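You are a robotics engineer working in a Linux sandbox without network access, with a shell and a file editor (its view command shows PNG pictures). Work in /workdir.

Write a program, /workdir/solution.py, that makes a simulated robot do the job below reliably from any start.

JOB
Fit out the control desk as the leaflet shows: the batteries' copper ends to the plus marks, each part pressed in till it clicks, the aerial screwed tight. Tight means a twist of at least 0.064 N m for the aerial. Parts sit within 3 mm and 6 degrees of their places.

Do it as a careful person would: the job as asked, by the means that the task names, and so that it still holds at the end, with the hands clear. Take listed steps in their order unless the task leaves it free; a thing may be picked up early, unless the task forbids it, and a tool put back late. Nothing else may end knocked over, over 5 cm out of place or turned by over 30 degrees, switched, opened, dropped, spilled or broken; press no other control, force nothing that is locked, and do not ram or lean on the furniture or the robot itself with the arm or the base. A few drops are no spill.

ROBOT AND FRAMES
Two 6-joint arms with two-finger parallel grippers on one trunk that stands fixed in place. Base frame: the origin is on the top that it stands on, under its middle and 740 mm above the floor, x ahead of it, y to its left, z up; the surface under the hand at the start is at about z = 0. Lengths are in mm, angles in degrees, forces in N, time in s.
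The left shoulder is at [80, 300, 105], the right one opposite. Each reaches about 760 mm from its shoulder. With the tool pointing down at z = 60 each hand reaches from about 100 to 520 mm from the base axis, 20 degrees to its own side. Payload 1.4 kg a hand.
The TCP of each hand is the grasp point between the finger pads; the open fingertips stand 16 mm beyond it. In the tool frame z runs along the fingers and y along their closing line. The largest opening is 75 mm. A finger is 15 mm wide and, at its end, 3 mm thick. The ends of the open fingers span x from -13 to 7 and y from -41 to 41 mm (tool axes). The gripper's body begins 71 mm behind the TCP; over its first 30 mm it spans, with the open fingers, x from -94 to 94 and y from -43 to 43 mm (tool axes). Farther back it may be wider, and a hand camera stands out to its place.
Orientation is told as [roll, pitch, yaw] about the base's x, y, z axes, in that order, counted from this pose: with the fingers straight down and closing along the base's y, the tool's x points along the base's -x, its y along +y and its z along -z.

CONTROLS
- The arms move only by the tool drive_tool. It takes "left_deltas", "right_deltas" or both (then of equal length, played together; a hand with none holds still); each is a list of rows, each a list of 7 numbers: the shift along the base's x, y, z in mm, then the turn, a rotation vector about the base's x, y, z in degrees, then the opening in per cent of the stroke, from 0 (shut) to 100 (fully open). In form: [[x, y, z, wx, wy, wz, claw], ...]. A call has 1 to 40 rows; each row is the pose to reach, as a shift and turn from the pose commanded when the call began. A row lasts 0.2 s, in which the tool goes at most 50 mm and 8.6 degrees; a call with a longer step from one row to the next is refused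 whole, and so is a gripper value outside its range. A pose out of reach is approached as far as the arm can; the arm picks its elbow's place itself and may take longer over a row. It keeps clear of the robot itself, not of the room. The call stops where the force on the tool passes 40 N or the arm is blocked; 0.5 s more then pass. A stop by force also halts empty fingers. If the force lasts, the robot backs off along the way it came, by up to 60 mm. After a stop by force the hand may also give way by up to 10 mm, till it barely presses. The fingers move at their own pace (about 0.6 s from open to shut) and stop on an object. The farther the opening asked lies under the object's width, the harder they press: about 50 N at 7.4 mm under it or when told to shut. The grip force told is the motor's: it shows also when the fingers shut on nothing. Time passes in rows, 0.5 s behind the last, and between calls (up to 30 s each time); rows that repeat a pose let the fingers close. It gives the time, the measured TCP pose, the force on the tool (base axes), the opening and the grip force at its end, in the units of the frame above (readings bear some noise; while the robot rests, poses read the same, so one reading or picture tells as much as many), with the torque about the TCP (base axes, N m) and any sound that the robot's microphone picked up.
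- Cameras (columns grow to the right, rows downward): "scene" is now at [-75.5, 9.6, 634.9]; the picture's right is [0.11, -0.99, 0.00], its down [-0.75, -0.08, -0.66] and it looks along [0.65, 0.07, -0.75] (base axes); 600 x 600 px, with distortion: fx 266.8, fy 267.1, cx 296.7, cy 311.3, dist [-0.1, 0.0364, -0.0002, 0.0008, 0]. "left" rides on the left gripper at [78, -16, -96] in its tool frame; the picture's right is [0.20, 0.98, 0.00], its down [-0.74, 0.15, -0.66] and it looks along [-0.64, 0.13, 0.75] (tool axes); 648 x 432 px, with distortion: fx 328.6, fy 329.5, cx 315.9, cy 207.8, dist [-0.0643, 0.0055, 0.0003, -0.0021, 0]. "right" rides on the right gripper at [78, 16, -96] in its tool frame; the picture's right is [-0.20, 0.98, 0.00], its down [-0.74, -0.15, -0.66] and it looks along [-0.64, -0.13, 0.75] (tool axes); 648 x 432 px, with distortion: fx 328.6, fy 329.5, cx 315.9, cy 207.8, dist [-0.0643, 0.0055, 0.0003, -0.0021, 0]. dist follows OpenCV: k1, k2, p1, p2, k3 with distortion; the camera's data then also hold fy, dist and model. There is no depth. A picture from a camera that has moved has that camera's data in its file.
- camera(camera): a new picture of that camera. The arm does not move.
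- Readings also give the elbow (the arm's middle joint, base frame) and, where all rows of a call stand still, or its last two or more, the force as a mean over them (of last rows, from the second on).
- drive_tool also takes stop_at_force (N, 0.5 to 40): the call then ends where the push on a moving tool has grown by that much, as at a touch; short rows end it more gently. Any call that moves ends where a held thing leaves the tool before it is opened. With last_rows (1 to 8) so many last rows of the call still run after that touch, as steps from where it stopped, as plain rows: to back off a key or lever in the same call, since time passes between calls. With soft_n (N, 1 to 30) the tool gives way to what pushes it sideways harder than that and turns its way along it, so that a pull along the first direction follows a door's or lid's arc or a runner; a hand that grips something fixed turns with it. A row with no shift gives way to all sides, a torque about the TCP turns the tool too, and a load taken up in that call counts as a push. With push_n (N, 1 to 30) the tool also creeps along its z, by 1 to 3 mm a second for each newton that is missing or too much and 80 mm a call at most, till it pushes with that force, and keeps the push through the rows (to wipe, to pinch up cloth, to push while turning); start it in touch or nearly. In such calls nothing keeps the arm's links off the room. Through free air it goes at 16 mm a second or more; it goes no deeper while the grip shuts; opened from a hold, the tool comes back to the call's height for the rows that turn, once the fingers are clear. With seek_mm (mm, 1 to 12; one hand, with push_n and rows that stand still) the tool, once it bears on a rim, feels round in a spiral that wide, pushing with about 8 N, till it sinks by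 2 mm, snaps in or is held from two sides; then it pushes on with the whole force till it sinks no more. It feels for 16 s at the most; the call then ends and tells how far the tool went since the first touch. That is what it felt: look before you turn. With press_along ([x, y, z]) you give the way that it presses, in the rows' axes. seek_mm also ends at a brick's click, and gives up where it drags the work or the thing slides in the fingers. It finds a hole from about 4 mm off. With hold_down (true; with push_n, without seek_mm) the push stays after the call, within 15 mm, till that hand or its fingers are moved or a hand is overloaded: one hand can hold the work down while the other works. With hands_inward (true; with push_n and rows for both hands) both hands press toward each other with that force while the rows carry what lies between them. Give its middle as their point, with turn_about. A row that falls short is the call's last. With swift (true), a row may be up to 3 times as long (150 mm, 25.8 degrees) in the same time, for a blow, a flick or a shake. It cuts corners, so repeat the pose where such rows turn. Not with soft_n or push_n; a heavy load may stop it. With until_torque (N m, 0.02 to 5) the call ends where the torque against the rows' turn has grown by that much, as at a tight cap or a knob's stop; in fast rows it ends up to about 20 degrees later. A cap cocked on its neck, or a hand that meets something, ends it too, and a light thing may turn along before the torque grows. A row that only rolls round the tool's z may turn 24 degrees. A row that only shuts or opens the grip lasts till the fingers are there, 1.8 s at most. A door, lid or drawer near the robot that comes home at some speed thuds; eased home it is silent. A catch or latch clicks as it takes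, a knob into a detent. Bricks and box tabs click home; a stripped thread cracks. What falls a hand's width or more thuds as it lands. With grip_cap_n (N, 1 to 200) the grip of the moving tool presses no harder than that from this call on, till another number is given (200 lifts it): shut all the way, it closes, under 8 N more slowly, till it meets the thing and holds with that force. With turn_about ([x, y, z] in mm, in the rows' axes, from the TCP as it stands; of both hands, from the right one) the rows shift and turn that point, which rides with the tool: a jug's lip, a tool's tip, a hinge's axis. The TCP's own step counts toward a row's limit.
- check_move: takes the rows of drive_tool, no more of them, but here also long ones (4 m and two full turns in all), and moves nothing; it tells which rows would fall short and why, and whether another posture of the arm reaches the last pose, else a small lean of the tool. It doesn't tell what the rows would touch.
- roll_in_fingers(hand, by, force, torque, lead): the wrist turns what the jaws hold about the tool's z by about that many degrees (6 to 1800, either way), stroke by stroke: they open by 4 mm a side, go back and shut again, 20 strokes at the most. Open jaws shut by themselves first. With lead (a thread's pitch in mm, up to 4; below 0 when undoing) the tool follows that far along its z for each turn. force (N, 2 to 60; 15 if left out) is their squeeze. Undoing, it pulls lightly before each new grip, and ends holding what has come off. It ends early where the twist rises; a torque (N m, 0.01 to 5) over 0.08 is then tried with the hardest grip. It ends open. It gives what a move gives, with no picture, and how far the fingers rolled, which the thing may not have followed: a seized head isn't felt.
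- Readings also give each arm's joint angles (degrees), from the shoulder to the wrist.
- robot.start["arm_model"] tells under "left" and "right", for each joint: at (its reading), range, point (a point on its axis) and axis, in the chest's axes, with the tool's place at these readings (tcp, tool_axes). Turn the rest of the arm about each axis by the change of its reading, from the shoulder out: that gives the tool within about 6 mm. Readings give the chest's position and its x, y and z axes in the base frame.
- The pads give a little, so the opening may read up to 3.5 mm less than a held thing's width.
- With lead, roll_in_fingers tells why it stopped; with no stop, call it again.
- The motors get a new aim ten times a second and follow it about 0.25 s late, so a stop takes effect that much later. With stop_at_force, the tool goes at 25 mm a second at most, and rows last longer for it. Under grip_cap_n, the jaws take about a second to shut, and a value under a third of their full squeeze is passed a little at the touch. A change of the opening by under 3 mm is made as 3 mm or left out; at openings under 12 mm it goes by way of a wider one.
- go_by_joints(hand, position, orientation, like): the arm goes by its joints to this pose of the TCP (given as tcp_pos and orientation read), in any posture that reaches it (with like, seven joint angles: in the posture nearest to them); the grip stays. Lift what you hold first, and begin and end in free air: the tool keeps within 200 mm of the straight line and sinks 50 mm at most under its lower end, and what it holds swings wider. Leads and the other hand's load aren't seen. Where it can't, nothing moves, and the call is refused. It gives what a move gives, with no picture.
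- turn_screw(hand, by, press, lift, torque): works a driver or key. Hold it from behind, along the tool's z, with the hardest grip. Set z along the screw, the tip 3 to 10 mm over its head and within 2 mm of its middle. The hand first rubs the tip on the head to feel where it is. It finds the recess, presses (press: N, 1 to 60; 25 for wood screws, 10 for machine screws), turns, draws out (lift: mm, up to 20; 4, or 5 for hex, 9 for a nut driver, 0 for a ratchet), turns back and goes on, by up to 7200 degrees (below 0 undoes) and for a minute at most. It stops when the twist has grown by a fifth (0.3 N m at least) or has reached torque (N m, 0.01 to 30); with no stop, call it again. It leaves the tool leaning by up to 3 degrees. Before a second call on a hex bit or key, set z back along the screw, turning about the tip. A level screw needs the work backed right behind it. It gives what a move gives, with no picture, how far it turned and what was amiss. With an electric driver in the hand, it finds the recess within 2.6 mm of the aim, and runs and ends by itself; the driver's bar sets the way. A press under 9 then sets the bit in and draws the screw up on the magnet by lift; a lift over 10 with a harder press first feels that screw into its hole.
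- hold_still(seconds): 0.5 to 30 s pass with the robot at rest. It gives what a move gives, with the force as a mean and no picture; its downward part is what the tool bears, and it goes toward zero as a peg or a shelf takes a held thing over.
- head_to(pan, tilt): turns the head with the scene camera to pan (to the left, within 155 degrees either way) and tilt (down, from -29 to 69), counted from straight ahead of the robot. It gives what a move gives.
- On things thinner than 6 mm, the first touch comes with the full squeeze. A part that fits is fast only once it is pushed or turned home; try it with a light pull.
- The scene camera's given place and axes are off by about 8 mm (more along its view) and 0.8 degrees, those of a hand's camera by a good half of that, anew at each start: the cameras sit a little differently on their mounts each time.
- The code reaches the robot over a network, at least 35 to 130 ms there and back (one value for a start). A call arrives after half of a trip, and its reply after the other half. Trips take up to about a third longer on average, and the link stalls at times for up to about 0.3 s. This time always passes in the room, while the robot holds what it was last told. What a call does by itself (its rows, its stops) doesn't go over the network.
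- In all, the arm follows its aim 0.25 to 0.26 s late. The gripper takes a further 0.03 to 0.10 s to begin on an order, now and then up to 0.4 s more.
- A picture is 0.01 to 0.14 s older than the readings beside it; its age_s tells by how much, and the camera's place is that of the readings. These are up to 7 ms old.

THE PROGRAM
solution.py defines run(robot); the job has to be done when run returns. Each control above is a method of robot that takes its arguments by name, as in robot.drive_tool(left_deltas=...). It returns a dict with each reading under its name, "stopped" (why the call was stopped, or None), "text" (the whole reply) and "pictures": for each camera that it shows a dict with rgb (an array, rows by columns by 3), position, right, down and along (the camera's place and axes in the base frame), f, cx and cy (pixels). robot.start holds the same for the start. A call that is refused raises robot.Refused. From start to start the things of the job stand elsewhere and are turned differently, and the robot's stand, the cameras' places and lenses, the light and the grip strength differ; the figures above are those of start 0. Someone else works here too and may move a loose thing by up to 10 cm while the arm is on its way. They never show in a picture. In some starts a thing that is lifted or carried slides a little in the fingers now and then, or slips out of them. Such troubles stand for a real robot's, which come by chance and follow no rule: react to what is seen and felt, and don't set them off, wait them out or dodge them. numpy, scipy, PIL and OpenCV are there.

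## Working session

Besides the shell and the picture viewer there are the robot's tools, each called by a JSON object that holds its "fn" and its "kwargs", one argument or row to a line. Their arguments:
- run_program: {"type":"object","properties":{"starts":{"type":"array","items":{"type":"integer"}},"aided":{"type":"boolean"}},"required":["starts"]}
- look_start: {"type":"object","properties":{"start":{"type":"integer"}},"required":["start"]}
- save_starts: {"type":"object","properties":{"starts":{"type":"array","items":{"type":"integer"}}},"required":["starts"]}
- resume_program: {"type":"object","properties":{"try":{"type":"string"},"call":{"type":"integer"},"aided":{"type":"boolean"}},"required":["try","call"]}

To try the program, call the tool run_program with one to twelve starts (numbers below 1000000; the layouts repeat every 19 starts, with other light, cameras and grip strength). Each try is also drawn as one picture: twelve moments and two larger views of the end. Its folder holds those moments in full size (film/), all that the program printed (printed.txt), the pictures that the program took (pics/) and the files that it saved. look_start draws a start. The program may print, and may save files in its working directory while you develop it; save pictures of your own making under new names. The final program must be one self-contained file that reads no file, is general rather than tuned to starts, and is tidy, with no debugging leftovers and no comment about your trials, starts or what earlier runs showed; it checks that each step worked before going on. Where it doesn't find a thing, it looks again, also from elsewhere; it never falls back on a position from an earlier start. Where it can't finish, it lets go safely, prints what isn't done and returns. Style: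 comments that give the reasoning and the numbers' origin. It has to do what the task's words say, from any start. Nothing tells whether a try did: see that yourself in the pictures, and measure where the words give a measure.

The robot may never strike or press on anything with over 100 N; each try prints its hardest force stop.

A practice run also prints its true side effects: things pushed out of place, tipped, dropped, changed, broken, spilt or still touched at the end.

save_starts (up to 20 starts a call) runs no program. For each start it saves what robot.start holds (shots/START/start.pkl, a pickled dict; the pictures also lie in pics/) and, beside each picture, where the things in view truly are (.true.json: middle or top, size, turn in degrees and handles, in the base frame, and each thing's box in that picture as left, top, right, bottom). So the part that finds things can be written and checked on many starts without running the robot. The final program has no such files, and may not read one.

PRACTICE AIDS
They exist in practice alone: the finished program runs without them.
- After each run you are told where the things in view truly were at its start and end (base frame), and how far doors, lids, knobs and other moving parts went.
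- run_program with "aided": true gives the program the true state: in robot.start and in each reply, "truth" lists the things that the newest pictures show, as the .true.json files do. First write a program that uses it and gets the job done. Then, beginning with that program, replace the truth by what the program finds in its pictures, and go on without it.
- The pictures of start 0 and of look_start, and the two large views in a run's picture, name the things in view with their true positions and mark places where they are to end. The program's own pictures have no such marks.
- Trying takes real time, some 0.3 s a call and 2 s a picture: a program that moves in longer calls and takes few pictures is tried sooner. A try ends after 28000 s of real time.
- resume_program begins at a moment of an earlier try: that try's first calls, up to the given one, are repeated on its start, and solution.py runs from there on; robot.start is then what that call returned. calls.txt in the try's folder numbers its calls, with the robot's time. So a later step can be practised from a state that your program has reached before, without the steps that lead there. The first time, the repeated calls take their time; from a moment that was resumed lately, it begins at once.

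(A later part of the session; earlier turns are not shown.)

```bash
cd /workdir; cat src/48_finding.py src/60_bench.py
```

```text
# ---------------------------------------------------------------------------
# Finding a loose part: blobs of its colour, then guesses at how it lies, then edge fits
# ---------------------------------------------------------------------------


class Ground:
    """What parts lie on: the table, and terraces on it given as (pose of the top, half sizes)."""

    def __init__(self, *terraces):
        self.terraces = terraces
        self.levels = [0.0] + [pose[2, 3] for pose, _ in terraces]

    def height(self, points):
        flat = points.reshape(-1, 3)
        height = np.zeros(len(flat))
        for pose, half in self.terraces:
            height[(abs(apply(inverse(pose), flat)[:, :2]) < half).all(1)] = pose[2, 3]
        return height.reshape(points.shape[:-1])

    def lift(self, kind, poses):
        """How far a part at each of the poses has to go up (or down) to just touch what is under it."""
        points = apply(poses, kind.rims)
        height = self.height(points)
        under = height < apply(poses, [kind.middle])[..., 2] + 5  # anything higher is a wall beside it
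        return (np.where(under, height, 0.0) + kind.lip - points[..., 2]).max(-1)


def come_to_rest(kind, pose, ground):
    """Lowers a part that lies level onto the ground, or tips it over an edge."""
    centre = apply(pose, [kind.centre])[0]
    tips = [STILL]
    if np.ptp(ground.height(apply(pose, kind.rims))) > 0:
        tips += [rot_z(way) @ rot_y(angle) @ rot_z(-way) for angle in range(2, 22, 2)
                 for way in heading(pose[:2, 0]) + np.array((0, 180) if kind is BATTERY else SQUARE)]
    poses = shift(*centre) @ np.array(tips) @ shift(*-centre) @ pose
    lift = ground.lift(kind, poses)
    return shift(z=lift.min()) @ poses[lift.argmin()]


def settled(kind, pose, ground):
    """How a part comes to lie that is let go at this pose: in the nearest of its rests."""
    ups = (np.array(kind.rests)[:, None] @ kind.twins)[..., 2, :3].reshape(-1, 3)  # in the part's own frame
    turn = Rotation.align_vectors([pose[2, :3]], [ups[np.argmax(ups @ pose[2, :3])]])[0]
    pose = pose @ nudged(shift(*kind.centre), np.r_[0, 0, 0, turn.as_rotvec(degrees=True)]) @ shift(*-kind.centre)
    return shift(z=ground.lift(kind, pose)) @ pose


def colour_match(view, kind, poses):
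    """For each pose, how well the picture has the part's colours where they would be."""
    matches = []
    for colour in dict(kind.fill):
        pixels = view.project(apply(poses, np.concatenate([points for own, points in kind.fill if own == colour])))
        shown = view.shows(pixels)
        matches.append(((view.lookup(view.like(colour), pixels) * shown).sum(-1) + 0.5) / (shown.sum(-1) + 1))
    return np.mean(matches, 0)


# The word on the radio's top, a millimetre to each character.
RADIO_LABEL = ("#####....#....####...#...###..",
               "##.##...###...##.##..#..##.##.",
               "#...##..###...#...#######...##",
               "#####..#####..#...#######...##",
               "#####..#####..#...####.##...##",
               "#..##..##..#####.##..#..##.##.",
               "#...#..#...#..####...#...###..")


def label_match(view, pose):
    """The correlation of the picture with the word on the radio's top; 0 if that face doesn't show."""
    ink = np.array([[letter == "#" for letter in row] for row in RADIO_LABEL], float)
    y, x = grid(np.arange(3, -4, -1), np.arange(-14.5, 15))
    points = np.c_[x, y, np.full(len(x), 34)]
    shown = view.sees(apply(pose, points))
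    if unit(view.eye - apply(pose, points).mean(0)) @ pose[:3, 2] < 0.2 or shown.mean() < 0.5:
        return 0.0
    slips = shift(*grid(*[np.arange(-2, 2.1, 0.5)] * 2))  # the pose may be that far off
    rgb = view.lookup(view.rgb, view.project(apply(pose @ slips, points[shown])))
    return np.corrcoef(ink.ravel()[shown], rgb[..., 0] / (rgb[..., 2] + 0.02))[0, 1:].max()


def right_way_round(view, pose):
    """The radio's outline is nearly the same four ways round; the word on its top tells them apart."""
    fits = [fit_loose(view, RADIO, pose @ shift(z=17) @ turn @ shift(z=-17), 4.0)
            for turn in (STILL, rot_x(180), rot_y(180), rot_z(180))]
    matches = [label_match(view, each.pose) for each in fits]
    if max(matches) > 0.5:
        return [fits[np.argmax(matches)]]
    for each in fits:  # a bare end face is the underside; with neither end in view it stays in doubt
        facing = unit(view.eye - apply(each.pose, [RADIO.middle])[0]) @ each.pose[:3, 2]
        legible = norm(view.eye - pose[:3, 3]) < 260 and each.pose[2, 2] > -0.5
        each.score *= np.interp(facing * legible, [-0.45, -0.25, 0.25, 0.45], [0.85, 0.55, 0.55, 0.3])
    return fits


def judged(view, kind, found):
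    """Adds a score of 0..1 to a fit: edges found and colours met, less where much of the part is hidden."""
    seen = view.sees(apply(found.pose, kind.skin)).mean()
    found.score = found.share * min(1.0, colour_match(view, kind, found.pose) / 0.75) * ramp(seen, 0.1, 0.6)
    found.view = view
    return found


def fit_loose(view, kind, pose, reach=5.0):
    """Fits a part that rests on something. reach: how many mm it may be off."""
    tipped = min(angle_between(pose[2, :3], rest[2, :3]) for rest in kind.rests) > 1.5
    lean = 4.0 if tipped else 1.0
    pixels = max(3.0, reach * view.focal[0] / norm(pose[:3, 3] - view.eye))
    return judged(view, kind, fit(kind.shape, pose, [view], [10, 10, 2.5, lean, lean, 15], (pixels, pixels / 2 + 1, 2.5, 2)))


def fit_again(view, kind, pose):
    """Fits a part that lies within some millimetres of this pose."""
    found = fit_loose(view, kind, pose, 7.0)
    if kind is COVER and found.score > 0.3:  # it has no colour to go by, and its long sides still fit when it is off lengthwise
        return max((fit_loose(view, kind, found.pose @ shift(x), 5.0) for x in either_way(0, 6, 12, 18)), key=lambda each: each.score)
    return found


def blobs(view, kind):
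    """The pixels of each patch of the part's colour that has about the right size."""
    mask = (view.like(kind.colour) > 0.45) & (view.blocked == 0)
    mask = cv2.morphologyEx(mask.astype(np.uint8), cv2.MORPH_CLOSE, np.ones((5, 5), np.uint8))
    for outline in cv2.findContours(mask, cv2.RETR_EXTERNAL, cv2.CHAIN_APPROX_SIMPLE)[0]:
        area, pixels = cv2.contourArea(outline), outline[:, 0].astype(float)
        if area > 6:
            spot = view.on_plane([pixels.mean(0)], 20.0)
            distance = norm(spot[0] - view.eye)
            full = np.prod(np.sort(np.ptp(kind.mark, axis=0))[1:]) * (view.focal[0] / distance) ** 2
            if 0.1 * full < area < 3.5 * full and distance < 900:
                yield pixels


COMPASS = rot_z(np.arange(0, 360, 30))[:, :2, 0]


def guesses(view, kind, blob, rest, ground, height):
    """The likeliest poses of a part that lies so on ground of this height, if the blob is its mark."""
    reach = (blob @ COMPASS.T).max(0)
    middle = 2 * reach @ COMPASS / len(COMPASS)
    ray = view.rays([middle])[0]
    poses = rot_z(np.arange(0, 360, 10)) @ rest
    marks = apply(poses, [middle_of(kind.mark)])[:, 0]
    spot = view.on_plane([middle], marks[0, 2] + height)
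    if height not in ground.height(spot + np.c_[10 * COMPASS, np.zeros(len(COMPASS))]):
        return
    poses[:, :3, 3] += spot - marks
    misfit = abs((view.project(apply(poses, kind.mark)) @ COMPASS.T).max(1) - reach).mean(1) / np.ptp(blob, axis=0).mean()
    match = colour_match(view, kind, poses) - misfit
    peaks = np.flatnonzero((match >= np.roll(match, 1)) & (match >= np.roll(match, -1)) & (match > 0.35))
    for pose in poses[peaks[np.argsort(-match[peaks])][:3 if kind is RADIO else 1]]:
        rested = come_to_rest(kind, pose, ground)
        yield shift(*ray[:2] * (rested - pose)[2, 3] / ray[2]) @ rested


def find_loose(view, kind, ground, wanted):
    """Fits for the parts of this kind that lie on the ground, at places for which wanted() holds."""
    if kind is COVER:
        return find_cover(view, ground, wanted)
    found = []
    for blob in blobs(view, kind):
        if not wanted(view.on_plane([blob.mean(0)] * 3, np.array([10.0, 35.0, 60.0]))).any():
            continue
        fits = []
        for (order, rest), height in itertools.product(enumerate(kind.rests), ground.levels):
            for pose in guesses(view, kind, blob, rest, ground, height):
                if wanted(apply(pose, [kind.middle]))[0]:
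                    fits.append(fit_loose(view, kind, pose))
                    fits[-1].score *= 1.0 if order < 2 else 0.9  # the odd ways only come of a fall
        if not fits:
            continue
        best = max(fits, key=lambda f: f.score * f.count**0.3)
        if kind is RADIO:
            fits = right_way_round(view, best.pose)
        elif kind is JOYSTICK and best.pose[2, 2] > 0.9:  # its round cap says nothing of its turn
            fits += [fit_loose(view, kind, best.pose @ rot_z(turn)) for turn in (22, 45, 68)]
        found.append(max(fits, key=lambda f: f.score * f.count**0.3))
    return found


def find_cover(view, ground, wanted):
    """The cover is nearly the mat's colour, so its guesses come from its outline."""
    rim = Edges.rectangle((0, 0, 9), (62, 42), "any", 12.0)
    plate = np.c_[(*grid((-45, -15, 15, 45), (-28, 28)), np.full(8, 9))]
    x, y = grid(np.arange(40, 560, 6.0), np.arange(-520, 520, 6.0))
    spots = np.c_[x, y, np.zeros(len(x))]
    spots[:, 2] = np.where(ground.height(spots) > BOARD_TOP, DESK_TOP, BOARD_TOP)  # it spans the bay
    spots = spots[view.sees(spots + 20 * UP) & wanted(spots) & (norm(spots - view.eye) < 520)]
    slate = cv2.blur(view.like("slate"), (9, 9))
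    spots = spots[view.lookup(slate, view.project(spots + 15 * UP)) > 0.25]
    if not len(spots):
        return []
    field, starts = edge_field(view, 2.0), []
    for turn in rot_z(np.arange(0, 180, 5)):
        points = apply(turn, rim.points) + spots[:, None]
        pixels = view.project(points)
        along = unit(view.project(points + apply(turn, rim.along)) - pixels)
        scores = edge_scores(view, field, pixels, along[..., ::-1] * [1, -1])
        scores *= view.lookup(slate, view.project(apply(turn, plate) + spots[:, None])).mean(1) + 0.3
        starts.append((scores.max(), shift(*spots[scores.argmax()]) @ turn))
    starts.sort(key=lambda start: -start[0])
    fits = [fit_again(view, COVER, rested) for _, pose in starts[:3] for rested in (pose, come_to_rest(COVER, pose, ground))]
    return [max(fits, key=lambda f: f.score)]


def slide(x, z, swing):
    """How a part can move between flat pads, which pinch it 8 mm beyond the TCP."""
    return shift(x, 0, z + 8) @ rot_y(swing) @ shift(z=-8)


SLIDES = [slide(*move) for move in ((0, 0, 0), (5, 0, 0), (-5, 0, 0), (0, 5, 0), (0, -5, 0), (0, 10, 0))]
SLIDES += [slide(0, 0, swing) for swing in either_way(7, 15, 28)]
WIDE_SWINGS = [slide(0, 0, swing) for swing in either_way(42, 56, 70, 85, 100, 115, 130)]


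def support(view, model, pose):
    """-1..1: each rim that is there speaks for the pose, each wrong colour just inside or outside of one against it."""
    _, pixels, normals, colours = view.edges_of(model, pose)
    if len(pixels) < 8:
        return -1.0
    found, clear = view.nearest_edges(pixels, normals, colours, 2)
    evidence = clear * ramp(abs(found), 1.4, 0.6)
    for colour in set(colours) - {"any", "slate"}:
        chosen = colours == colour
        inside, outside = ([pixels[chosen] + way * k * normals[chosen] for k in (2, 3.5)] for way in (-1, 1))
        # Glints and shade spoil the colour inside a true rim. Outside it much is dark, and the desk has marks in the parts' colours.
        own, shaded = (view.lookup(view.like(each), np.array(inside)).max(0) for each in (colour.replace("dark", "dim"), "dark"))
        beyond = view.lookup(view.like(colour), np.array(outside)).min(0) * (colour != "dark" and not view.blockers)
        against = (1 - evidence[chosen]) * (1 - own) * (1 - 0.7 * shaded)
        evidence[chosen] = (evidence[chosen] * (0.3 + 0.7 * own) - against) * (1 - beyond) - 0.4 * beyond
    return evidence.sum() / (len(evidence) + 3)


def edges_on(view, kind, pose):
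    """A model of whatever edges show on a part in this picture: rims, creases, print and glints."""
    field = edge_field(view, 0.8)
    pixels = np.argwhere(cv2.Canny(np.uint8(180 * np.sqrt(view.rgb.mean(2).clip(0, 2))), 25, 50, L2gradient=True))[::2, ::-1].astype(float)
    outline = view.project(apply(pose, kind.shape.corners))
    pixels = pixels[view.shows(pixels) & (abs(pixels - middle_of(outline)) < np.ptp(outline, axis=0) / 2 + 3).all(1)]
    if not len(pixels):
        return kind.shape
    camera = inverse(pose) @ view.pose
    rays = view.rays(pixels) @ pose[:3, :3]
    crossings = np.array([solid.crossing(camera[None, :3, 3], rays, 0.6) for solid in kind.shape.solids])
    depth = np.where(crossings[:, 0] < crossings[:, 1], crossings[:, 0], np.inf).min(0)
    across = unit(view.lookup(field, pixels)) @ camera[:3, :2].T
    hit = depth < np.inf
    return Outline(Edges(camera[:3, 3] + depth[hit, None] * rays[hit], np.cross(across, rays)[hit], across[hit], "any"))


def find_in_hand(view, kind, in_hand, earlier):
    """How a part lies in the fingers, from a view in the tool's frame.

    earlier: the views in which it lay as in_hand says. Gives its pose, the support for that, and whether it has moved.
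    """
    def fitted(views, start, mm):
        spread = [mm, 0.2, mm, 0.3, 2 * mm, 0.3] if earlier else [mm, 0.7, mm, 1.5, 2 * mm, 1.5]
        return fit(kind.held, start, views, spread, (3 * mm + 2, 2 * mm + 1, 3, 2)).pose

    def best(merit, poses, doubt):
        def worth(pose):
            move = pose @ inverse(in_hand)
            mm = norm(apply(move, skin) - skin).mean()
            shown = norm(view.project(apply(move, rims)) - view.project(rims)).sum() / (len(rims) + 1e-9) / 3  # 3 px to the mm
            return merit(pose) - doubt(mm) - 0.04 * max(mm - 2.5 * shown, 0)  # a move that hardly shows is mostly noise

        return max(poses, key=worth)

    def outline(pose):
        return support(view, kind.held, pose)

    skin, rims = apply(in_hand, kind.skin), view.edges_of(kind.held, in_hand)[0]
    poses = [fitted([view], in_hand, 1.2)]
    for moves, enough in ((SLIDES, 0.8), (WIDE_SWINGS, 0.25)):
        if max(map(outline, poses)) < enough:
            poses += [fitted([view], move @ in_hand, 2.5) for move in moves]
    if not earlier:
        pose = best(outline, poses, lambda mm: min(0.025 * mm, 0.25))
        return pose, outline(pose), True
    # Holes and marks behind a part offer edges of its own shape, so a move has to carry along all that was seen on it.
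    marks = edges_on(earlier[-1], kind, in_hand)
    poses += [fit(marks, pose, [view], [1, 0.1, 1, 0.1, 2, 0.1], (3, 2)).pose for pose in [in_hand, *poses]]
    pose = best(lambda pose: outline(pose) + 1.5 * support(view, marks, pose), [in_hand, *poses],
                lambda mm: min(0.06 * mm, 0.12 + 0.01 * mm, 0.25) + 0.06 * (mm > 0))
    if pose is not in_hand:
        return pose, outline(pose), True
    # It lies still, so all its pictures, with their different backgrounds, bear on one pose.
    views = [*earlier[:2], *earlier[2:][-1:], view]

    def overall(pose):
        return np.mean([support(each, kind.held, pose) for each in views])

    pose = best(overall, [in_hand, fitted(views, best(overall, poses, lambda mm: 0.025 * mm), 1.0)],
                lambda mm: 0.025 * mm + 0.04 * (mm > 0))
    return pose, overall(pose), False


# ---------------------------------------------------------------------------
# What is known of the bench, kept up to date from every picture
# ---------------------------------------------------------------------------

FOUND = 0.42  # least score of a fit that is believed
SURE = 0.6  # from here on it needs no second look


class Thing:
    """A loose part. Its pose rests on the ground as that is known; in its last picture,
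    which the arm's sag had placed a little wrongly, it seemed higher by rise."""

    def __init__(self, kind):
        self.kind, self.pose, self.rise = kind, STILL, 0.0
        self.score, self.view, self.range = 0.0, None, np.inf

    @property
    def place(self):
        return apply(self.pose, [self.kind.middle])[0]

    def update(self, found, ground):
        self.rise = -np.clip(ground.lift(self.kind, found.pose), -6, 6)
        self.pose, self.score, self.view = shift(z=-self.rise) @ found.pose, max(self.score, found.score), found.view
        self.range = norm(self.place - found.view.eye)


class Bench:
    def __init__(self, picture):
        view = View(picture, None, neutralising(picture["rgb"]))
        board, board_score = board_from_above(view)
        desk, desk_score = desk_from_above(view, board.pose)
        log("scene", desk, board_score, desk_score)  #DEV
        if min(board_score, desk_score) < 0.4:
            raise Setback("the board and the desk aren't in view")
        self.board, self.leaflet = level(board.pose, BOARD_TOP), level(leaflet_from_above(view, board.pose).pose, 0.0)
        self.calibration = Calibration(desk)
        self.seats, self.things = all_seats(), []
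        self.outline = DeskOutline(self.seats)
        self.plus = np.zeros(len(CRADLES))
        self.surveyed = self.desk_in_doubt = False
        self.spilled = False  # a part has been lost, so the desk's top has to be searched as well
        self.gone = []  # places near which a part has been lost
        self.failures = []  # (hand, tool pose, extra cost) of grasps and fits that went wrong
        self.mishaps = 0.0  # for each hold on the kind of part in hand, an extra cost for what has gone wrong with it
        self.leeway = 0.0  # by how much all margins have been cut, for a part that can't be taken otherwise

    @property
    def desk(self):
        return self.calibration.desk

    def move_all(self, change):
        """The calibration has shifted the frame in which everything was placed."""
        self.board, self.leaflet = level(change @ self.board, BOARD_TOP), level(change @ self.leaflet, 0.0)
        for thing in self.things:
            thing.pose = change @ thing.pose

    def fitted(self, without=None):
        return [(seat.kind, self.desk @ seat.local) for seat in self.seats if seat.filled and seat is not without]

    def parts(self, without=None):
        """(kind, pose) of the loose and the fitted parts. without: a Thing or a Seat."""
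        return [(thing.kind, thing.pose) for thing in self.things if thing is not without] + self.fitted(without)

    def ground(self):
        bay = self.desk @ shift(*BAY, COVER_TOP if self.outline.bay_covered else BAY_FLOOR)
        return Ground((self.board, BOARD_HALF), *[(self.desk, DESK_HALF), (bay, BAY_HALF)] * self.spilled)

    def floor(self):
        return [TABLE, *placed(self.board, [BOARD_SLAB, *PEGS])]

    def clutter(self, without=None):
        """All that stands on the ground, but for the desk."""
        boxes = [CAMERA_POLE, *BASE_PLATES, *placed(self.board, [STAND_BLOCK, *BESIDE_BOARD]), *placed(self.leaflet, [LEAFLET_SHEET])]
        boxes += [each for kind, pose in self.parts(without) for each in placed(pose, kind.bulk)]
        return boxes if self.surveyed else [*boxes, UNSEEN]

    def obstacles(self, without=None):
        return [TABLE, *placed(self.board, [BOARD_SLAB]), *placed(self.desk, DESK_BULK), *self.clutter(without)]

    def blockers(self):
        return [(DESK_BODY, self.desk), (STAND_BODY, self.board), (LEAFLET_BODY, self.leaflet)]

    def in_zone(self, points):
        """Which points lie where loose parts can be: on or round the board, and not in a fitted part."""
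        inside = (abs(apply(inverse(self.board), points)[:, :2]) < np.add(BOARD_HALF, ZONE_MARGIN)).all(1)
        for kind, pose in self.fitted():
            inside &= norm(points - apply(pose, [kind.middle])) > 11
        return inside

    def loose(self, kind):
        return [thing for thing in self.things if thing.kind is kind]

    def wanting(self, kind, score=0.0):
        """How many parts of this kind are neither fitted nor known this well."""
        return (sum(seat.kind is kind and not seat.filled for seat in self.seats)
                - sum(thing.score >= score for thing in self.loose(kind)))

    def doubt(self, thing):
        thing.score = min(thing.score, FOUND)

    def lose(self, thing, places):
        self.things.remove(thing)
        self.gone += places

    def mark(self, seat, filled):
        seat.filled, seat.home, seat.presses = filled, False, 0

    def empty(self, seat):
        """The seat's part has to be looked for anew."""
        self.mark(seat, False)
        self.spilled = True
        self.gone.append((self.desk @ seat.local)[:3, 3])

    def read_marks(self, view, desk):
        self.plus += plus_evidence(view, desk)
        for seat, evidence in zip(self.seats, self.plus):
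            seat.local = shift(*seat.local[:3, 3]) @ rot_z(0 if evidence > 0 else 180)

    def absorb(self, view):
        """Follows the known things in a hand's picture, and looks for the missing ones."""
        self.follow_fixtures(view)
        for thing in list(self.things):
            self.follow_thing(view, thing)
        for kind in KINDS:
            if self.wanting(kind, SURE) > 0:
                for found in find_loose(view, kind, self.ground(), lambda points: self.in_zone(points) & view.sees(points)):
                    if found.score > FOUND:
                        self.add(kind, found)

    def follow_fixtures(self, view):
        slight = [3, 3, 1, 0.1, 0.1, 0.5]
        view.blockers = self.blockers()
        board = fit(MAT_OUTLINE, self.board, [view], slight, (10, 6, 3, 2))
        view.blockers = view.blockers[:1]
        leaflet = fit(LEAFLET_OUTLINE, self.leaflet, [view], slight, (10, 6, 3, 2))
        if board.share > 0.5 and board.count > 20:
            self.board = level(board.pose, BOARD_TOP)
        if leaflet.share > 0.5 and leaflet.count > 20:
            self.leaflet = level(leaflet.pose, 0.0)
        view.blockers = self.blockers()

    def follow_thing(self, view, thing):
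        kind, skin = thing.kind, apply(thing.pose, thing.kind.skin)
        distance, shown = norm(thing.place - view.eye), view.sees(skin)
        if distance > 330 or shown.mean() < 0.4:
            return
        found = fit_again(view, kind, thing.pose)
        if found.score > FOUND:
            if distance < max(220, thing.range):
                found.score = min(found.score, thing.score)  # following a fit doesn't settle which way round it is
                thing.update(found, self.ground())
            return
        for other, pose in self.parts(thing):
            shown &= ~hidden_by(other.shape.solids, pose, skin, view.eye, 3.0)
        if shown.mean() > 0.6 and distance < 260:
            log("    doubt", kind.name, thing.place, found.score, colour_match(view, kind, thing.pose))  #DEV
            self.doubt(thing)
            if colour_match(view, kind, thing.pose) < 0.2:
                self.lose(thing, [thing.place])

    def add(self, kind, found):
        place = apply(found.pose, [kind.middle])[0]
        # Two parts can't be in one place; a lying joystick looks a little like a battery.
        rivals = [thing for thing in self.things if norm(thing.place - place) < (22 if thing.kind is kind else 16)]
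        if any(thing.score >= found.score for thing in rivals) or not self.in_zone(place[None])[0]:
            return
        log("    found", kind.name, place, "up", found.pose[2, :3], round(found.score, 2), [t.kind.name for t in rivals])  #DEV
        new = next((thing for thing in rivals if thing.kind is kind), Thing(kind))
        new.update(found, self.ground())
        self.things = [thing for thing in self.things if thing not in rivals] + [new]
        if self.wanting(kind) < 0:  # there are no spare parts, so the weakest is a false or a stale one
            self.things.remove(min(self.loose(kind), key=lambda thing: thing.score))
```

```bash
cd /workdir; cat src/50_space.py src/55_arm.py src/70_surveying.py
```

```text
# ---------------------------------------------------------------------------
# Keeping clear: the arm is a set of spheres (x, y, z, radius), all else is boxes and drums
# ---------------------------------------------------------------------------

FAR = 40.0  # clearances are only told apart up to here

# One finger, with y counted from its pad: points on its skin near the tip, spheres farther up.
# It is a broad blade, flat toward the camera and flaring to a heel on the other side.
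FINGER_SPHERES = np.array(
    [(x, y, z, 0.0) for z, back, thick in ((16, -4.2, 2.7), (7, -12, 4.3), (-2, -19.5, 5.9), (-12, -28, 7.6))
     for x in (FRONT, (FRONT + back) / 2, back) for y in (0, thick)]
    + [(x, r, z, r + 2) for z, back, r in ((-24, -41, 6.5), (-38, -60, 9.0), (-54, -80, 13.0))
       for x in np.linspace(FRONT - r, back + r, 3)]
    + [(-88, y, -57, 8.0) for y in (6, 21)])
BODY_SPHERES = np.array(
    [(x, y, -75, 17.0) for x in (-79, -44, -9) for y in (-30, 0, 30)]
    + [(-44, 0, z, 33.0) for z in (-110, -145, -180)] + [(-82, 0, -98, 17.0), (20, 0, -128, 20.0)])


def carried(pose, spheres):
    centres = apply(pose, spheres[:, :3])
    return np.concatenate([centres, np.broadcast_to(spheres[:, 3:], centres.shape[:-1] + (1,))], -1)


def hand_spheres(hand, width):
    fingers = [(FINGER_SPHERES + [0, width / 2, 0, 0]) * [1, side, 1, 1] for side in (-1, 1)]
    return np.concatenate([*fingers, BODY_SPHERES, [(88, -18 * SIDE[hand], -108, 20.0), (54, -11 * SIDE[hand], -119, 16.0)]])


def link_spheres(hand, q):
    """Spheres along the forearm and the wrist."""
    _, elbow, pitch, _, _ = link_frames(hand, q)
    forearm = np.array([(x, 0, FOREARM[1], 38.0) for x in np.linspace(60, FOREARM[0], 5)])
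    return np.concatenate([carried(elbow, forearm), carried(pitch, np.array([(40, 0, 20, 36.0), (65, 0, 68, 46.0)]))], -2)


def clearance(spheres, boxes, far=FAR):
    """The least distance from a set of spheres, or from each set of a stack, to any of the boxes; far at the most."""
    flat = spheres.reshape(-1, 4)
    room, low, bottom = np.full(len(flat), float(far)), np.arange(len(flat)), flat[:, 2] - flat[:, 3]
    extents = [abs(pose[:3, :3]) @ half[[0, -2, -1]] + far for pose, half in boxes]
    for (pose, half), extent in sorted(zip(boxes, extents), key=lambda each: -each[0][0][2, 3] - each[1][2]):
        middle = pose[:3, 3]
        low = low[bottom[low] < middle[2] + extent[2]]  # the boxes come tallest first
        near = low[abs(flat[low, 1] - middle[1]) - flat[low, 3] < extent[1]]
        near = near[abs(flat[near, 0] - middle[0]) - flat[near, 3] < extent[0]]
        local = (flat[near, :3] - middle) @ pose[:3, :3]
        beyond = (abs(local) if len(half) == 3 else np.c_[norm(local[:, :2]), abs(local[:, 2])]) - half
        distance = norm(np.maximum(beyond, 0)) + np.minimum(beyond.max(1), 0) - flat[near, 3]
        room[near] = np.minimum(room[near], distance)
    return room.reshape(spheres.shape[:-1]).min(-1)


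def arm_boxes(hand, q):
    """Boxes round an arm that stands still."""
    shoulder, elbow, pitch, _, tool = link_frames(hand, q)
    return [box(shoulder, (-45, 45), (-50, 50), (0, UPPER_ARM + 45)), box(elbow, (0, 280), (-45, 45), (-20, 100)),
            box(pitch, (0, 115), (-45, 45), (-45, 100)), box(tool, (-95, 110), (-65, 65), (-170, TIP))]


def rod_clearance(spheres, start, end, radius):
    way, offsets = np.subtract(end, start), spheres[..., :3] - start
    return (norm(offsets - np.clip(offsets @ way / (way @ way), 0, 1)[..., None] * way) - spheres[..., 3]).min(-1) - radius


def own_clearance(hand, q, spheres):
    """How far the hand, as these spheres, is from where the robot would refuse to bring it nearer to itself.

    The rods (foot, pole, shoulder and upper arm) are fitted to the answers of check_move, mostly to within 6 mm.
    """
    shoulder, *_, tool = link_frames(hand, q)
    in_room, by_arm = carried(tool, spheres), carried(inverse(shoulder) @ tool, spheres)
    return np.min([rod_clearance(in_room, *BASE[hand] + [(0, -71, 38.5), (0, 71, 38.5)], 43),
                   rod_clearance(in_room, (0, 0, 31), (0, 0, 33), 54), rod_clearance(in_room, (34, 0, 0), (-235, 0, 635), 25),
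                   rod_clearance(by_arm, (0, 0, -10), (0, 0, 30), 42), rod_clearance(by_arm, (0, 0, 0), (0, 0, UPPER_ARM), 29)], 0)


TABLE = box(np.eye(4), (-300, 900), (-900, 900), (-100, 0))
CAMERA_POLE = drum(np.eye(4), 45, (0, 700))
BASE_PLATES = [box(shift(*foot), (-37, 37), (-100, 100), (0, 10)) for foot in BASE.values()]
ARM_FEET = [([lathed([(0, 40), (130, 40)], "dark", sides=8)], shift(*foot)) for foot in BASE.values()]


# ---------------------------------------------------------------------------
# Moving one arm. Poses handed to an Arm are true ones; it turns them into readings.
# ---------------------------------------------------------------------------

ROW_MM, ROW_DEGREES = 42.0, 8.0  # a little under what one row may do
JOINT_STIFFNESS = np.array([80.0, 140.0, 70.0, 10.0, 10.0, 10.0])  # N m / rad, from pressing on a firm top


def poses_between(start, end, mm, degrees):
    """Evenly spaced poses on the straight way to end, the last being end."""
    step = gap(start, end)
    count = int(max(1, np.ceil(norm(step[:3]) / mm), np.ceil(norm(step[3:]) / degrees)))
    return [nudged(start, step * (k + 1) / count) for k in range(count)]


def joints_between(hand, start, end):
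    """Joint angles on the straight way through joint space, one row apart."""
    probe = forward(hand, np.linspace(start, end, 9))
    turns = np.degrees(Rotation.from_matrix(probe[1:, :3, :3] @ np.swapaxes(probe[:-1, :3, :3], 1, 2)).magnitude())
    rows = 8 * max(norm(np.diff(probe[:, :3, 3], axis=0)).max() / ROW_MM, turns.max() / ROW_DEGREES)
    return np.linspace(start, end, int(np.ceil(max(rows, abs(end - start).max() / 12, 1))) + 1)[1:]


class Setback(Exception):
    """A step didn't work out; the job goes on from whatever is seen next."""


class Stopped(Setback):
    """A call ended before its last row."""


class OutOfReach(Setback):
    pass


class Arm:
    def __init__(self, robot, hand, calibration):
        self.robot, self.hand, self.calibration = robot, hand, calibration
        self.mount, self.balance = nominal_mount(hand), np.ones(3)
        self.opening = OPEN  # as asked for
        self.load = None  # the Thing in the fingers
        self.in_hand = STILL  # its pose in the tool's frame
        self.earlier = []  # the views in which it lay so
        self.taken_at = STILL  # the tool's pose when it took hold
        self.sounds = []
        self.note(robot.start)
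        self.aim = self.read  # the commanded pose, which the rows count from

    def listen(self, reply):
        self.sounds += [line for line in reply.get("text", "").splitlines() if line.startswith("heard")]
        return reply

    @property
    def clicked(self):
        return any(word in sound for sound in self.sounds for word in ("snap", "click"))

    def note(self, reply):
        self.read = shift(*reply[self.hand + "_tcp_pos"])
        turn = Rotation.from_euler("xyz", reply[self.hand + "_orientation"], degrees=True)
        self.read[:3, :3] = turn.as_matrix() @ TOOL_DOWN[:3, :3]
        self.q = solve(self.hand, self.read)
        self.width = reply[self.hand + "_gripper_width"]
        self.force = np.array(reply[self.hand + "_wrist_force"])
        self.moment = np.array(reply[self.hand + "_moment"])  #DEV

    @property
    def tool(self):
        return self.calibration.tool(self.hand, self.q)

    def reading_for(self, tool):
        reading = forward(self.hand, self.calibration.joints(self.hand, tool))
        if not np.isfinite(reading).all():
            raise OutOfReach("a pose is out of reach")
        return reading

    def spheres(self, opening=0.0):
        """The hand and what it holds, in the tool's frame."""
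        own = hand_spheres(self.hand, max(self.width, opening))
        return own if self.load is None else np.r_[own, carried(self.in_hand, self.load.kind.spheres)]

    def rows(self, aims):
        return [[*map(float, gap(self.aim, aim)), 100 * self.opening / OPEN] for aim in aims]

    def play(self, aims, opening=None, **options):
        """Drives through the aims, one a row. The fingers go to a new opening half way."""
        aims = [pose for a, b in zip([self.aim, *aims], aims) for pose in poses_between(a, b, 48.0, 8.4)]
        kept = len(aims) // 2
        while len(aims):
            rows = self.rows(aims[:40])
            if opening is not None and kept < len(rows):
                self.opening = float(np.clip(opening, 0, OPEN))
                rows[max(kept, 0):] = self.rows(aims[max(kept, 0):40])
            # A rotation vector wraps round at half a turn, so a call ends before that.
            count = next((k for k, row in enumerate(rows) if norm(row[3:6]) > 170), len(rows))
            reply = self.listen(self.robot.drive_tool(**{self.hand + "_deltas": rows[:count]}, **options))
            self.note(reply)
            self.aim, aims, kept = aims[count - 1], aims[count:], kept - count
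            if reply["stopped"]:
                self.aim = self.read
                raise Stopped(reply["stopped"])
            if "out of reach" in reply["text"]:
                self.aim = self.read
                raise OutOfReach("the arm fell short of a pose")

    def along(self, route):
        """The aims along a route of read joint angles."""
        route = [solve(self.hand, self.aim), *route]
        return forward(self.hand, np.concatenate([joints_between(self.hand, a, b) for a, b in zip(route, route[1:])]))

    def follow(self, route, opening=None):
        """Drives through free air."""
        self.play(self.along(route), opening)
        mm, degrees = apart(self.aim, self.read)
        if mm > 6 or degrees > 2.5:  # more than friction explains: an earlier stop has moved the commanded pose
            self.aim = self.read

    def allows(self, aims):
        """Whether the robot itself would go through these aims. It only has to be asked near its own body."""
        if own_clearance(self.hand, solve(self.hand, np.array(aims)), self.spheres()).min() > 45:
            return True
        return "short" not in self.listen(self.robot.check_move(**{self.hand + "_deltas": self.rows(aims)}))["text"]

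    def can_pass(self, route, tools):
        """Whether it would follow the route and then go through these poses."""
        aims = self.along(route)
        return self.allows([*aims[::-1][::len(aims) // 30 + 1][::-1], *self.reading_for(tools)])

    def straight(self, tool, mm=12.0):
        self.play(poses_between(self.aim, self.reading_for(tool), mm, 5.0))

    def rise(self, height, mm=7.0):
        """Goes straight up, and tells whether the hand did rise. A part that holds it down would drag the desk along."""
        start = self.tool
        with suppress(Stopped):
            self.straight(shift(z=height) @ start, mm)
        return (self.tool - start)[2, 3] > 0.5 * height - 3

    def ease(self, tool, steps):
        """Goes to the pose in a few short calls. Friction leaves the hand a millimetre or two
        off its command, so each call also makes up for most of the last one's miss."""
        start, way = self.read, gap(self.read, self.reading_for(tool))
        for done in range(steps):
            miss = gap(self.read, nudged(start, way * done / steps))
            self.play(poses_between(self.aim, nudged(self.aim, way / steps + 0.7 * miss), 6.0, 3.0))
        log("    ease miss", gap(self.tool, tool))  #DEV

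    def lower(self, most):
        """Goes straight down in short steps until the hand no longer follows. Friction alone can hold back one step, but not two."""
        heights = [np.inf, self.read[2, 3]]
        for _ in np.arange(0, most, 2.5):
            self.play([shift(z=-2.5) @ self.aim])
            heights.append(self.read[2, 3])
            if heights[-3] - heights[-1] < 2.0:
                break

    def pushing(self, aim, force):
        """The command that makes the soft joints push the held part straight down while the hand stays at aim."""
        q = solve(self.hand, aim)
        tools = forward(self.hand, q + np.r_[np.zeros((1, 6)), 0.1 * np.eye(6)])
        heights = apply(tools @ self.in_hand, [self.load.kind.middle])[:, 0, 2]
        levers = np.degrees(heights[0] - heights[1:]) / 0.1 / 1000  # m
        return forward(self.hand, np.clip(q + np.degrees(force * levers / JOINT_STIFFNESS), JOINT_MIN + 1, JOINT_MAX - 1))

    def grip(self, opening, **options):
        self.play([self.aim], opening, **options)

    def view(self, picture, tool=None):
        tool = self.tool if tool is None else tool
        view = View(picture, tool @ self.mount, self.balance)
        cover_hand(view, tool, self.width)
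        return view

    def look(self):
        return self.view(self.listen(self.robot.camera(camera=self.hand))["pictures"][self.hand])


class Push:
    """A downward push, from where the arm has been lined up."""

    def __init__(self, arm):
        self.arm, self.rest, self.force = arm, arm.aim, 0.0

    def to(self, force):
        arm = self.arm
        self.rest = shift(z=arm.read[2, 3] - self.rest[2, 3]) @ self.rest  # it follows the part as that sinks
        aims = [arm.aim]
        for step in np.linspace(self.force, force, max(4, int(abs(force - self.force) / 5) + 2))[1:]:
            aims += poses_between(aims[-1], arm.pushing(self.rest, step), 25.0, ROW_DEGREES)
        if force > self.force and not arm.allows(aims):
            raise OutOfReach("the arm can't push there")
        self.force = force
        arm.play(aims[1:] + aims[-1:])

    def release(self):
        """The links bend under a hard push, so the height at rest is only read under a light one."""
        if self.force > 8:
            self.to(2.0)
        self.to(0.0)


# ---------------------------------------------------------------------------
# Getting about and looking round
# ---------------------------------------------------------------------------


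class Surveyor:
    """Moves the arms through free air, calibrates them on the desk and finds the loose parts."""

    def __init__(self, robot):
        self.robot = robot
        self.bench = self.first_look()
        self.arms = [Arm(robot, hand, self.bench.calibration) for hand in SIDE]
        half = np.add(BOARD_HALF, ZONE_MARGIN)
        self.spots = np.stack(grid(np.arange(-half[0], 200, 30), np.arange(-half[1], half[1], 30), [5.0]), 1)  # on the board
        self.interest = np.where((abs(self.spots[:, :2]) < np.add(BOARD_HALF, 20)).all(1), 1.0, 0.4)

    def first_look(self):
        picture = self.robot.start["pictures"]["scene"]
        for pan, tilt in ((0, 50), (-20, 45), (20, 45)):
            try:
                return Bench(picture)
            except Setback:
                self.robot.head_to(pan=pan, tilt=tilt)
                picture = self.robot.camera(camera="scene")["pictures"]["scene"]
        return Bench(picture)

    def other(self, arm):
        return self.arms[arm is self.arms[0]]

    def route(self, arm, q, opening=0.0):
        idle = self.other(arm)
        return find_route(arm, q, self.bench.obstacles(arm.load) + arm_boxes(idle.hand, idle.q), opening)

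    def park(self, arm):
        if abs(arm.q - PARKED[arm.hand]).max() > 5:
            arm.follow(self.route(arm, PARKED[arm.hand]))

    def travel(self, arm, q, opening=None):
        """One arm works at a time; the other waits high up on its own side."""
        self.park(self.other(arm))
        self.carry(arm, self.route(arm, q, opening or 0.0), opening)

    def carry(self, arm, route, opening=None):
        start = arm.tool
        arm.follow(route, opening)
        self.feel_load(arm, start)

    def feel_load(self, arm, since=None):
        """Fingers that have shut have lost their part, here or on the way from the pose since."""
        if arm.load is not None and arm.width < 2:
            thing, arm.load, self.bench.spilled = arm.load, None, True
            self.bench.lose(thing, [pose[:3, 3] for pose in poses_between(arm.tool if since is None else since, arm.tool, 60.0, 360.0)])
            raise Setback(f"the {thing.kind.name} has slipped out of the fingers")

    def clear_postures(self, arm, tools, margin):
        """The joint angles of those tool poses that are in easy reach and have this much room."""
        q = self.bench.calibration.joints(arm.hand, tools)
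        q = q[joint_room(q) > 5]
        idle = other_hand(arm.hand)
        boxes = self.bench.obstacles() + arm_boxes(idle, PARKED[idle])
        return q[room_at(arm, q, hand_spheres(arm.hand, OPEN), boxes) > margin] if len(q) else q

    def calibrate(self, arm):
        """Three pictures of the desk from different sides give the arm's joint offsets and the camera's mount."""
        bench, calibration = self.bench, self.bench.calibration
        yaw, tilt = grid(np.arange(-180, 180, 15.0), (0, -15, -25))
        postures = self.clear_postures(arm, shift(*bench.desk[:3, 3]) @ rot_z(yaw) @ rot_y(tilt) @ TOOL_DOWN @ shift(z=-105), 12)
        sights = unit((forward(arm.hand, postures) @ arm.mount)[:, :3, 3] - bench.desk[:3, 3])
        pictures, tried, views, mounted = [self.robot.start["pictures"][arm.hand]], [], [], 0.0
        while len(views) < 3:
            if len(tried) >= min(8, len(postures)):
                raise Setback(f"the {arm.hand} hand's camera doesn't find the desk")
            effort = abs(postures - arm.q).sum(1) / 3000
            tried.append(np.argmin(effort + (sights @ sights[tried].T).max(1) if tried else effort))
            self.travel(arm, postures[tried[-1]])
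            pictures.append(arm.look().picture)
            if not views:
                arm.mount, mounted = find_mount(arm.hand, pictures)
            view = arm.view(pictures[-1])
            # The scene camera's picture is too coarse to be sure which way round the desk stands.
            starts = [(bench.desk, 15, 2.5)] if views else [(bench.desk @ rot_z(flip), 39, 7.5) for flip in (0, 180)]
            seen = max((search_desk(bench.outline, view, *start) for start in starts), key=lambda found: found.count)
            log("  desk", gap(bench.desk, seen.pose), seen.share, seen.count, "mount", mounted)  #DEV
            if seen.share > 0.7 and seen.count > 100 and mounted > 0.6:
                if apart(bench.desk, seen.pose)[1] > 90:
                    calibration.move_desk(bench.desk @ rot_z(180))
                before = bench.desk
                calibration.learn(arm.hand, arm.q, seen)
                bench.move_all(bench.desk @ inverse(before))
                views.append((view, inverse(seen.pose) @ view.pose))
        arm.balance = desk_balance(views[0][0], views[0][0].pose @ inverse(views[0][1]))
        for view, from_desk in views:
            view = arm.view(view.picture, bench.desk @ from_desk @ inverse(arm.mount))
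            bench.read_marks(view, bench.desk)
            bench.absorb(view)

    def plan_lookouts(self, arm, spots):
        """Postures from which the hand's camera looks down on the bench, and which spots each one shows well."""
        x, y, yaw, pitch = grid(np.arange(60, 480, 70.0), SIDE[arm.hand] * np.arange(-60, 510, 70.0),
                                np.arange(-180, 180, 45.0), (0.0, 22.0))
        tools = shift(x, y, 160) @ rot_z(yaw) @ rot_y(pitch) @ TOOL_DOWN
        postures = self.clear_postures(arm, tools, 20)
        view = View(self.robot.start["pictures"][arm.hand], arm.mount)
        cover_hand(view, STILL, OPEN)
        view.blocked = cv2.dilate(view.blocked, np.ones((31, 31), np.uint8))  # room for the rest of a part
        view.blocked[:25] = view.blocked[-25:] = view.blocked[:, :25] = view.blocked[:, -25:] = 1
        view.blockers, shown = self.bench.blockers() + ARM_FEET, []
        for view.pose in self.bench.calibration.tool(arm.hand, postures) @ arm.mount:
            shown.append(view.sees(spots) * ramp(norm(spots - view.eye), 430, 320))
        return postures, np.array(shown)

    def survey(self, kinds, limit):
        """Looks round, with at most limit pictures, until all parts of these kinds are found.
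        A doubtful one gets two more looks from close by."""
        bench, lookouts, looks = self.bench, None, {}
        spots = apply(bench.board, self.spots)
        spots[:, 2] = bench.ground().height(spots) + 5
        for _ in range(limit):
            while bench.gone:  # the ground round such a place has to be seen anew, and first
                self.interest = np.maximum(self.interest, 0.2 + 10 * (norm((spots - bench.gone.pop())[:, :2]) < 115))
            weights = self.interest * any(bench.wanting(kind) for kind in kinds)
            doubtful = [thing for thing in bench.things if thing.score < SURE and thing.kind in kinds and looks.get(thing, 0) < 2]
            for thing in doubtful:
                weights[norm(spots - thing.place) < 40] += 10 * self.interest.max()
            if not weights.any():
                break
            lookouts = lookouts or [self.plan_lookouts(arm, spots) for arm in self.arms]
            choices = []
            for arm, (postures, shown) in zip(self.arms, lookouts):
                effort = 200 + abs(postures - arm.q).max(1) + 150 * (abs(self.other(arm).q - PARKED[other_hand(arm.hand)]).max() > 5)
                worth = shown @ weights / effort
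                choices.append((worth.max(), worth.argmax(), arm, postures, shown))
            _, best, arm, postures, shown = max(choices, key=lambda choice: choice[0])
            self.interest *= 1 - 0.85 * shown[best]
            for thing in doubtful:
                looks[thing] = looks.get(thing, 0) + shown[best][norm(spots - thing.place).argmin()]
            # The next look should come from somewhere else.
            shown *= np.minimum(abs(postures - postures[best]).max(1) / 80, 1)[:, None]
            self.travel(arm, postures[best], OPEN)
            bench.absorb(arm.look())

    def find_desk_again(self):
        """Looks from above, with both arms out of the way."""
        for arm in self.arms:
            self.park(arm)
        picture = self.robot.camera(camera="scene")["pictures"]["scene"]
        desk, score = desk_from_above(View(picture, None, neutralising(picture["rgb"])), self.bench.board)
        log("scene again", desk, score)  #DEV
        self.bench.desk_in_doubt = False
        poses = [desk_pose(*desk) @ rot_z(flip) for flip in (0, 180)]
        pose = min(poses, key=lambda pose: apart(pose, self.bench.desk)[1])
        mm, degrees = apart(pose, self.bench.desk)
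        if score > 0.3 and (mm > 20 or degrees > 5):  # less may be the scene camera's own error
            self.bench.calibration.move_desk(pose)
```

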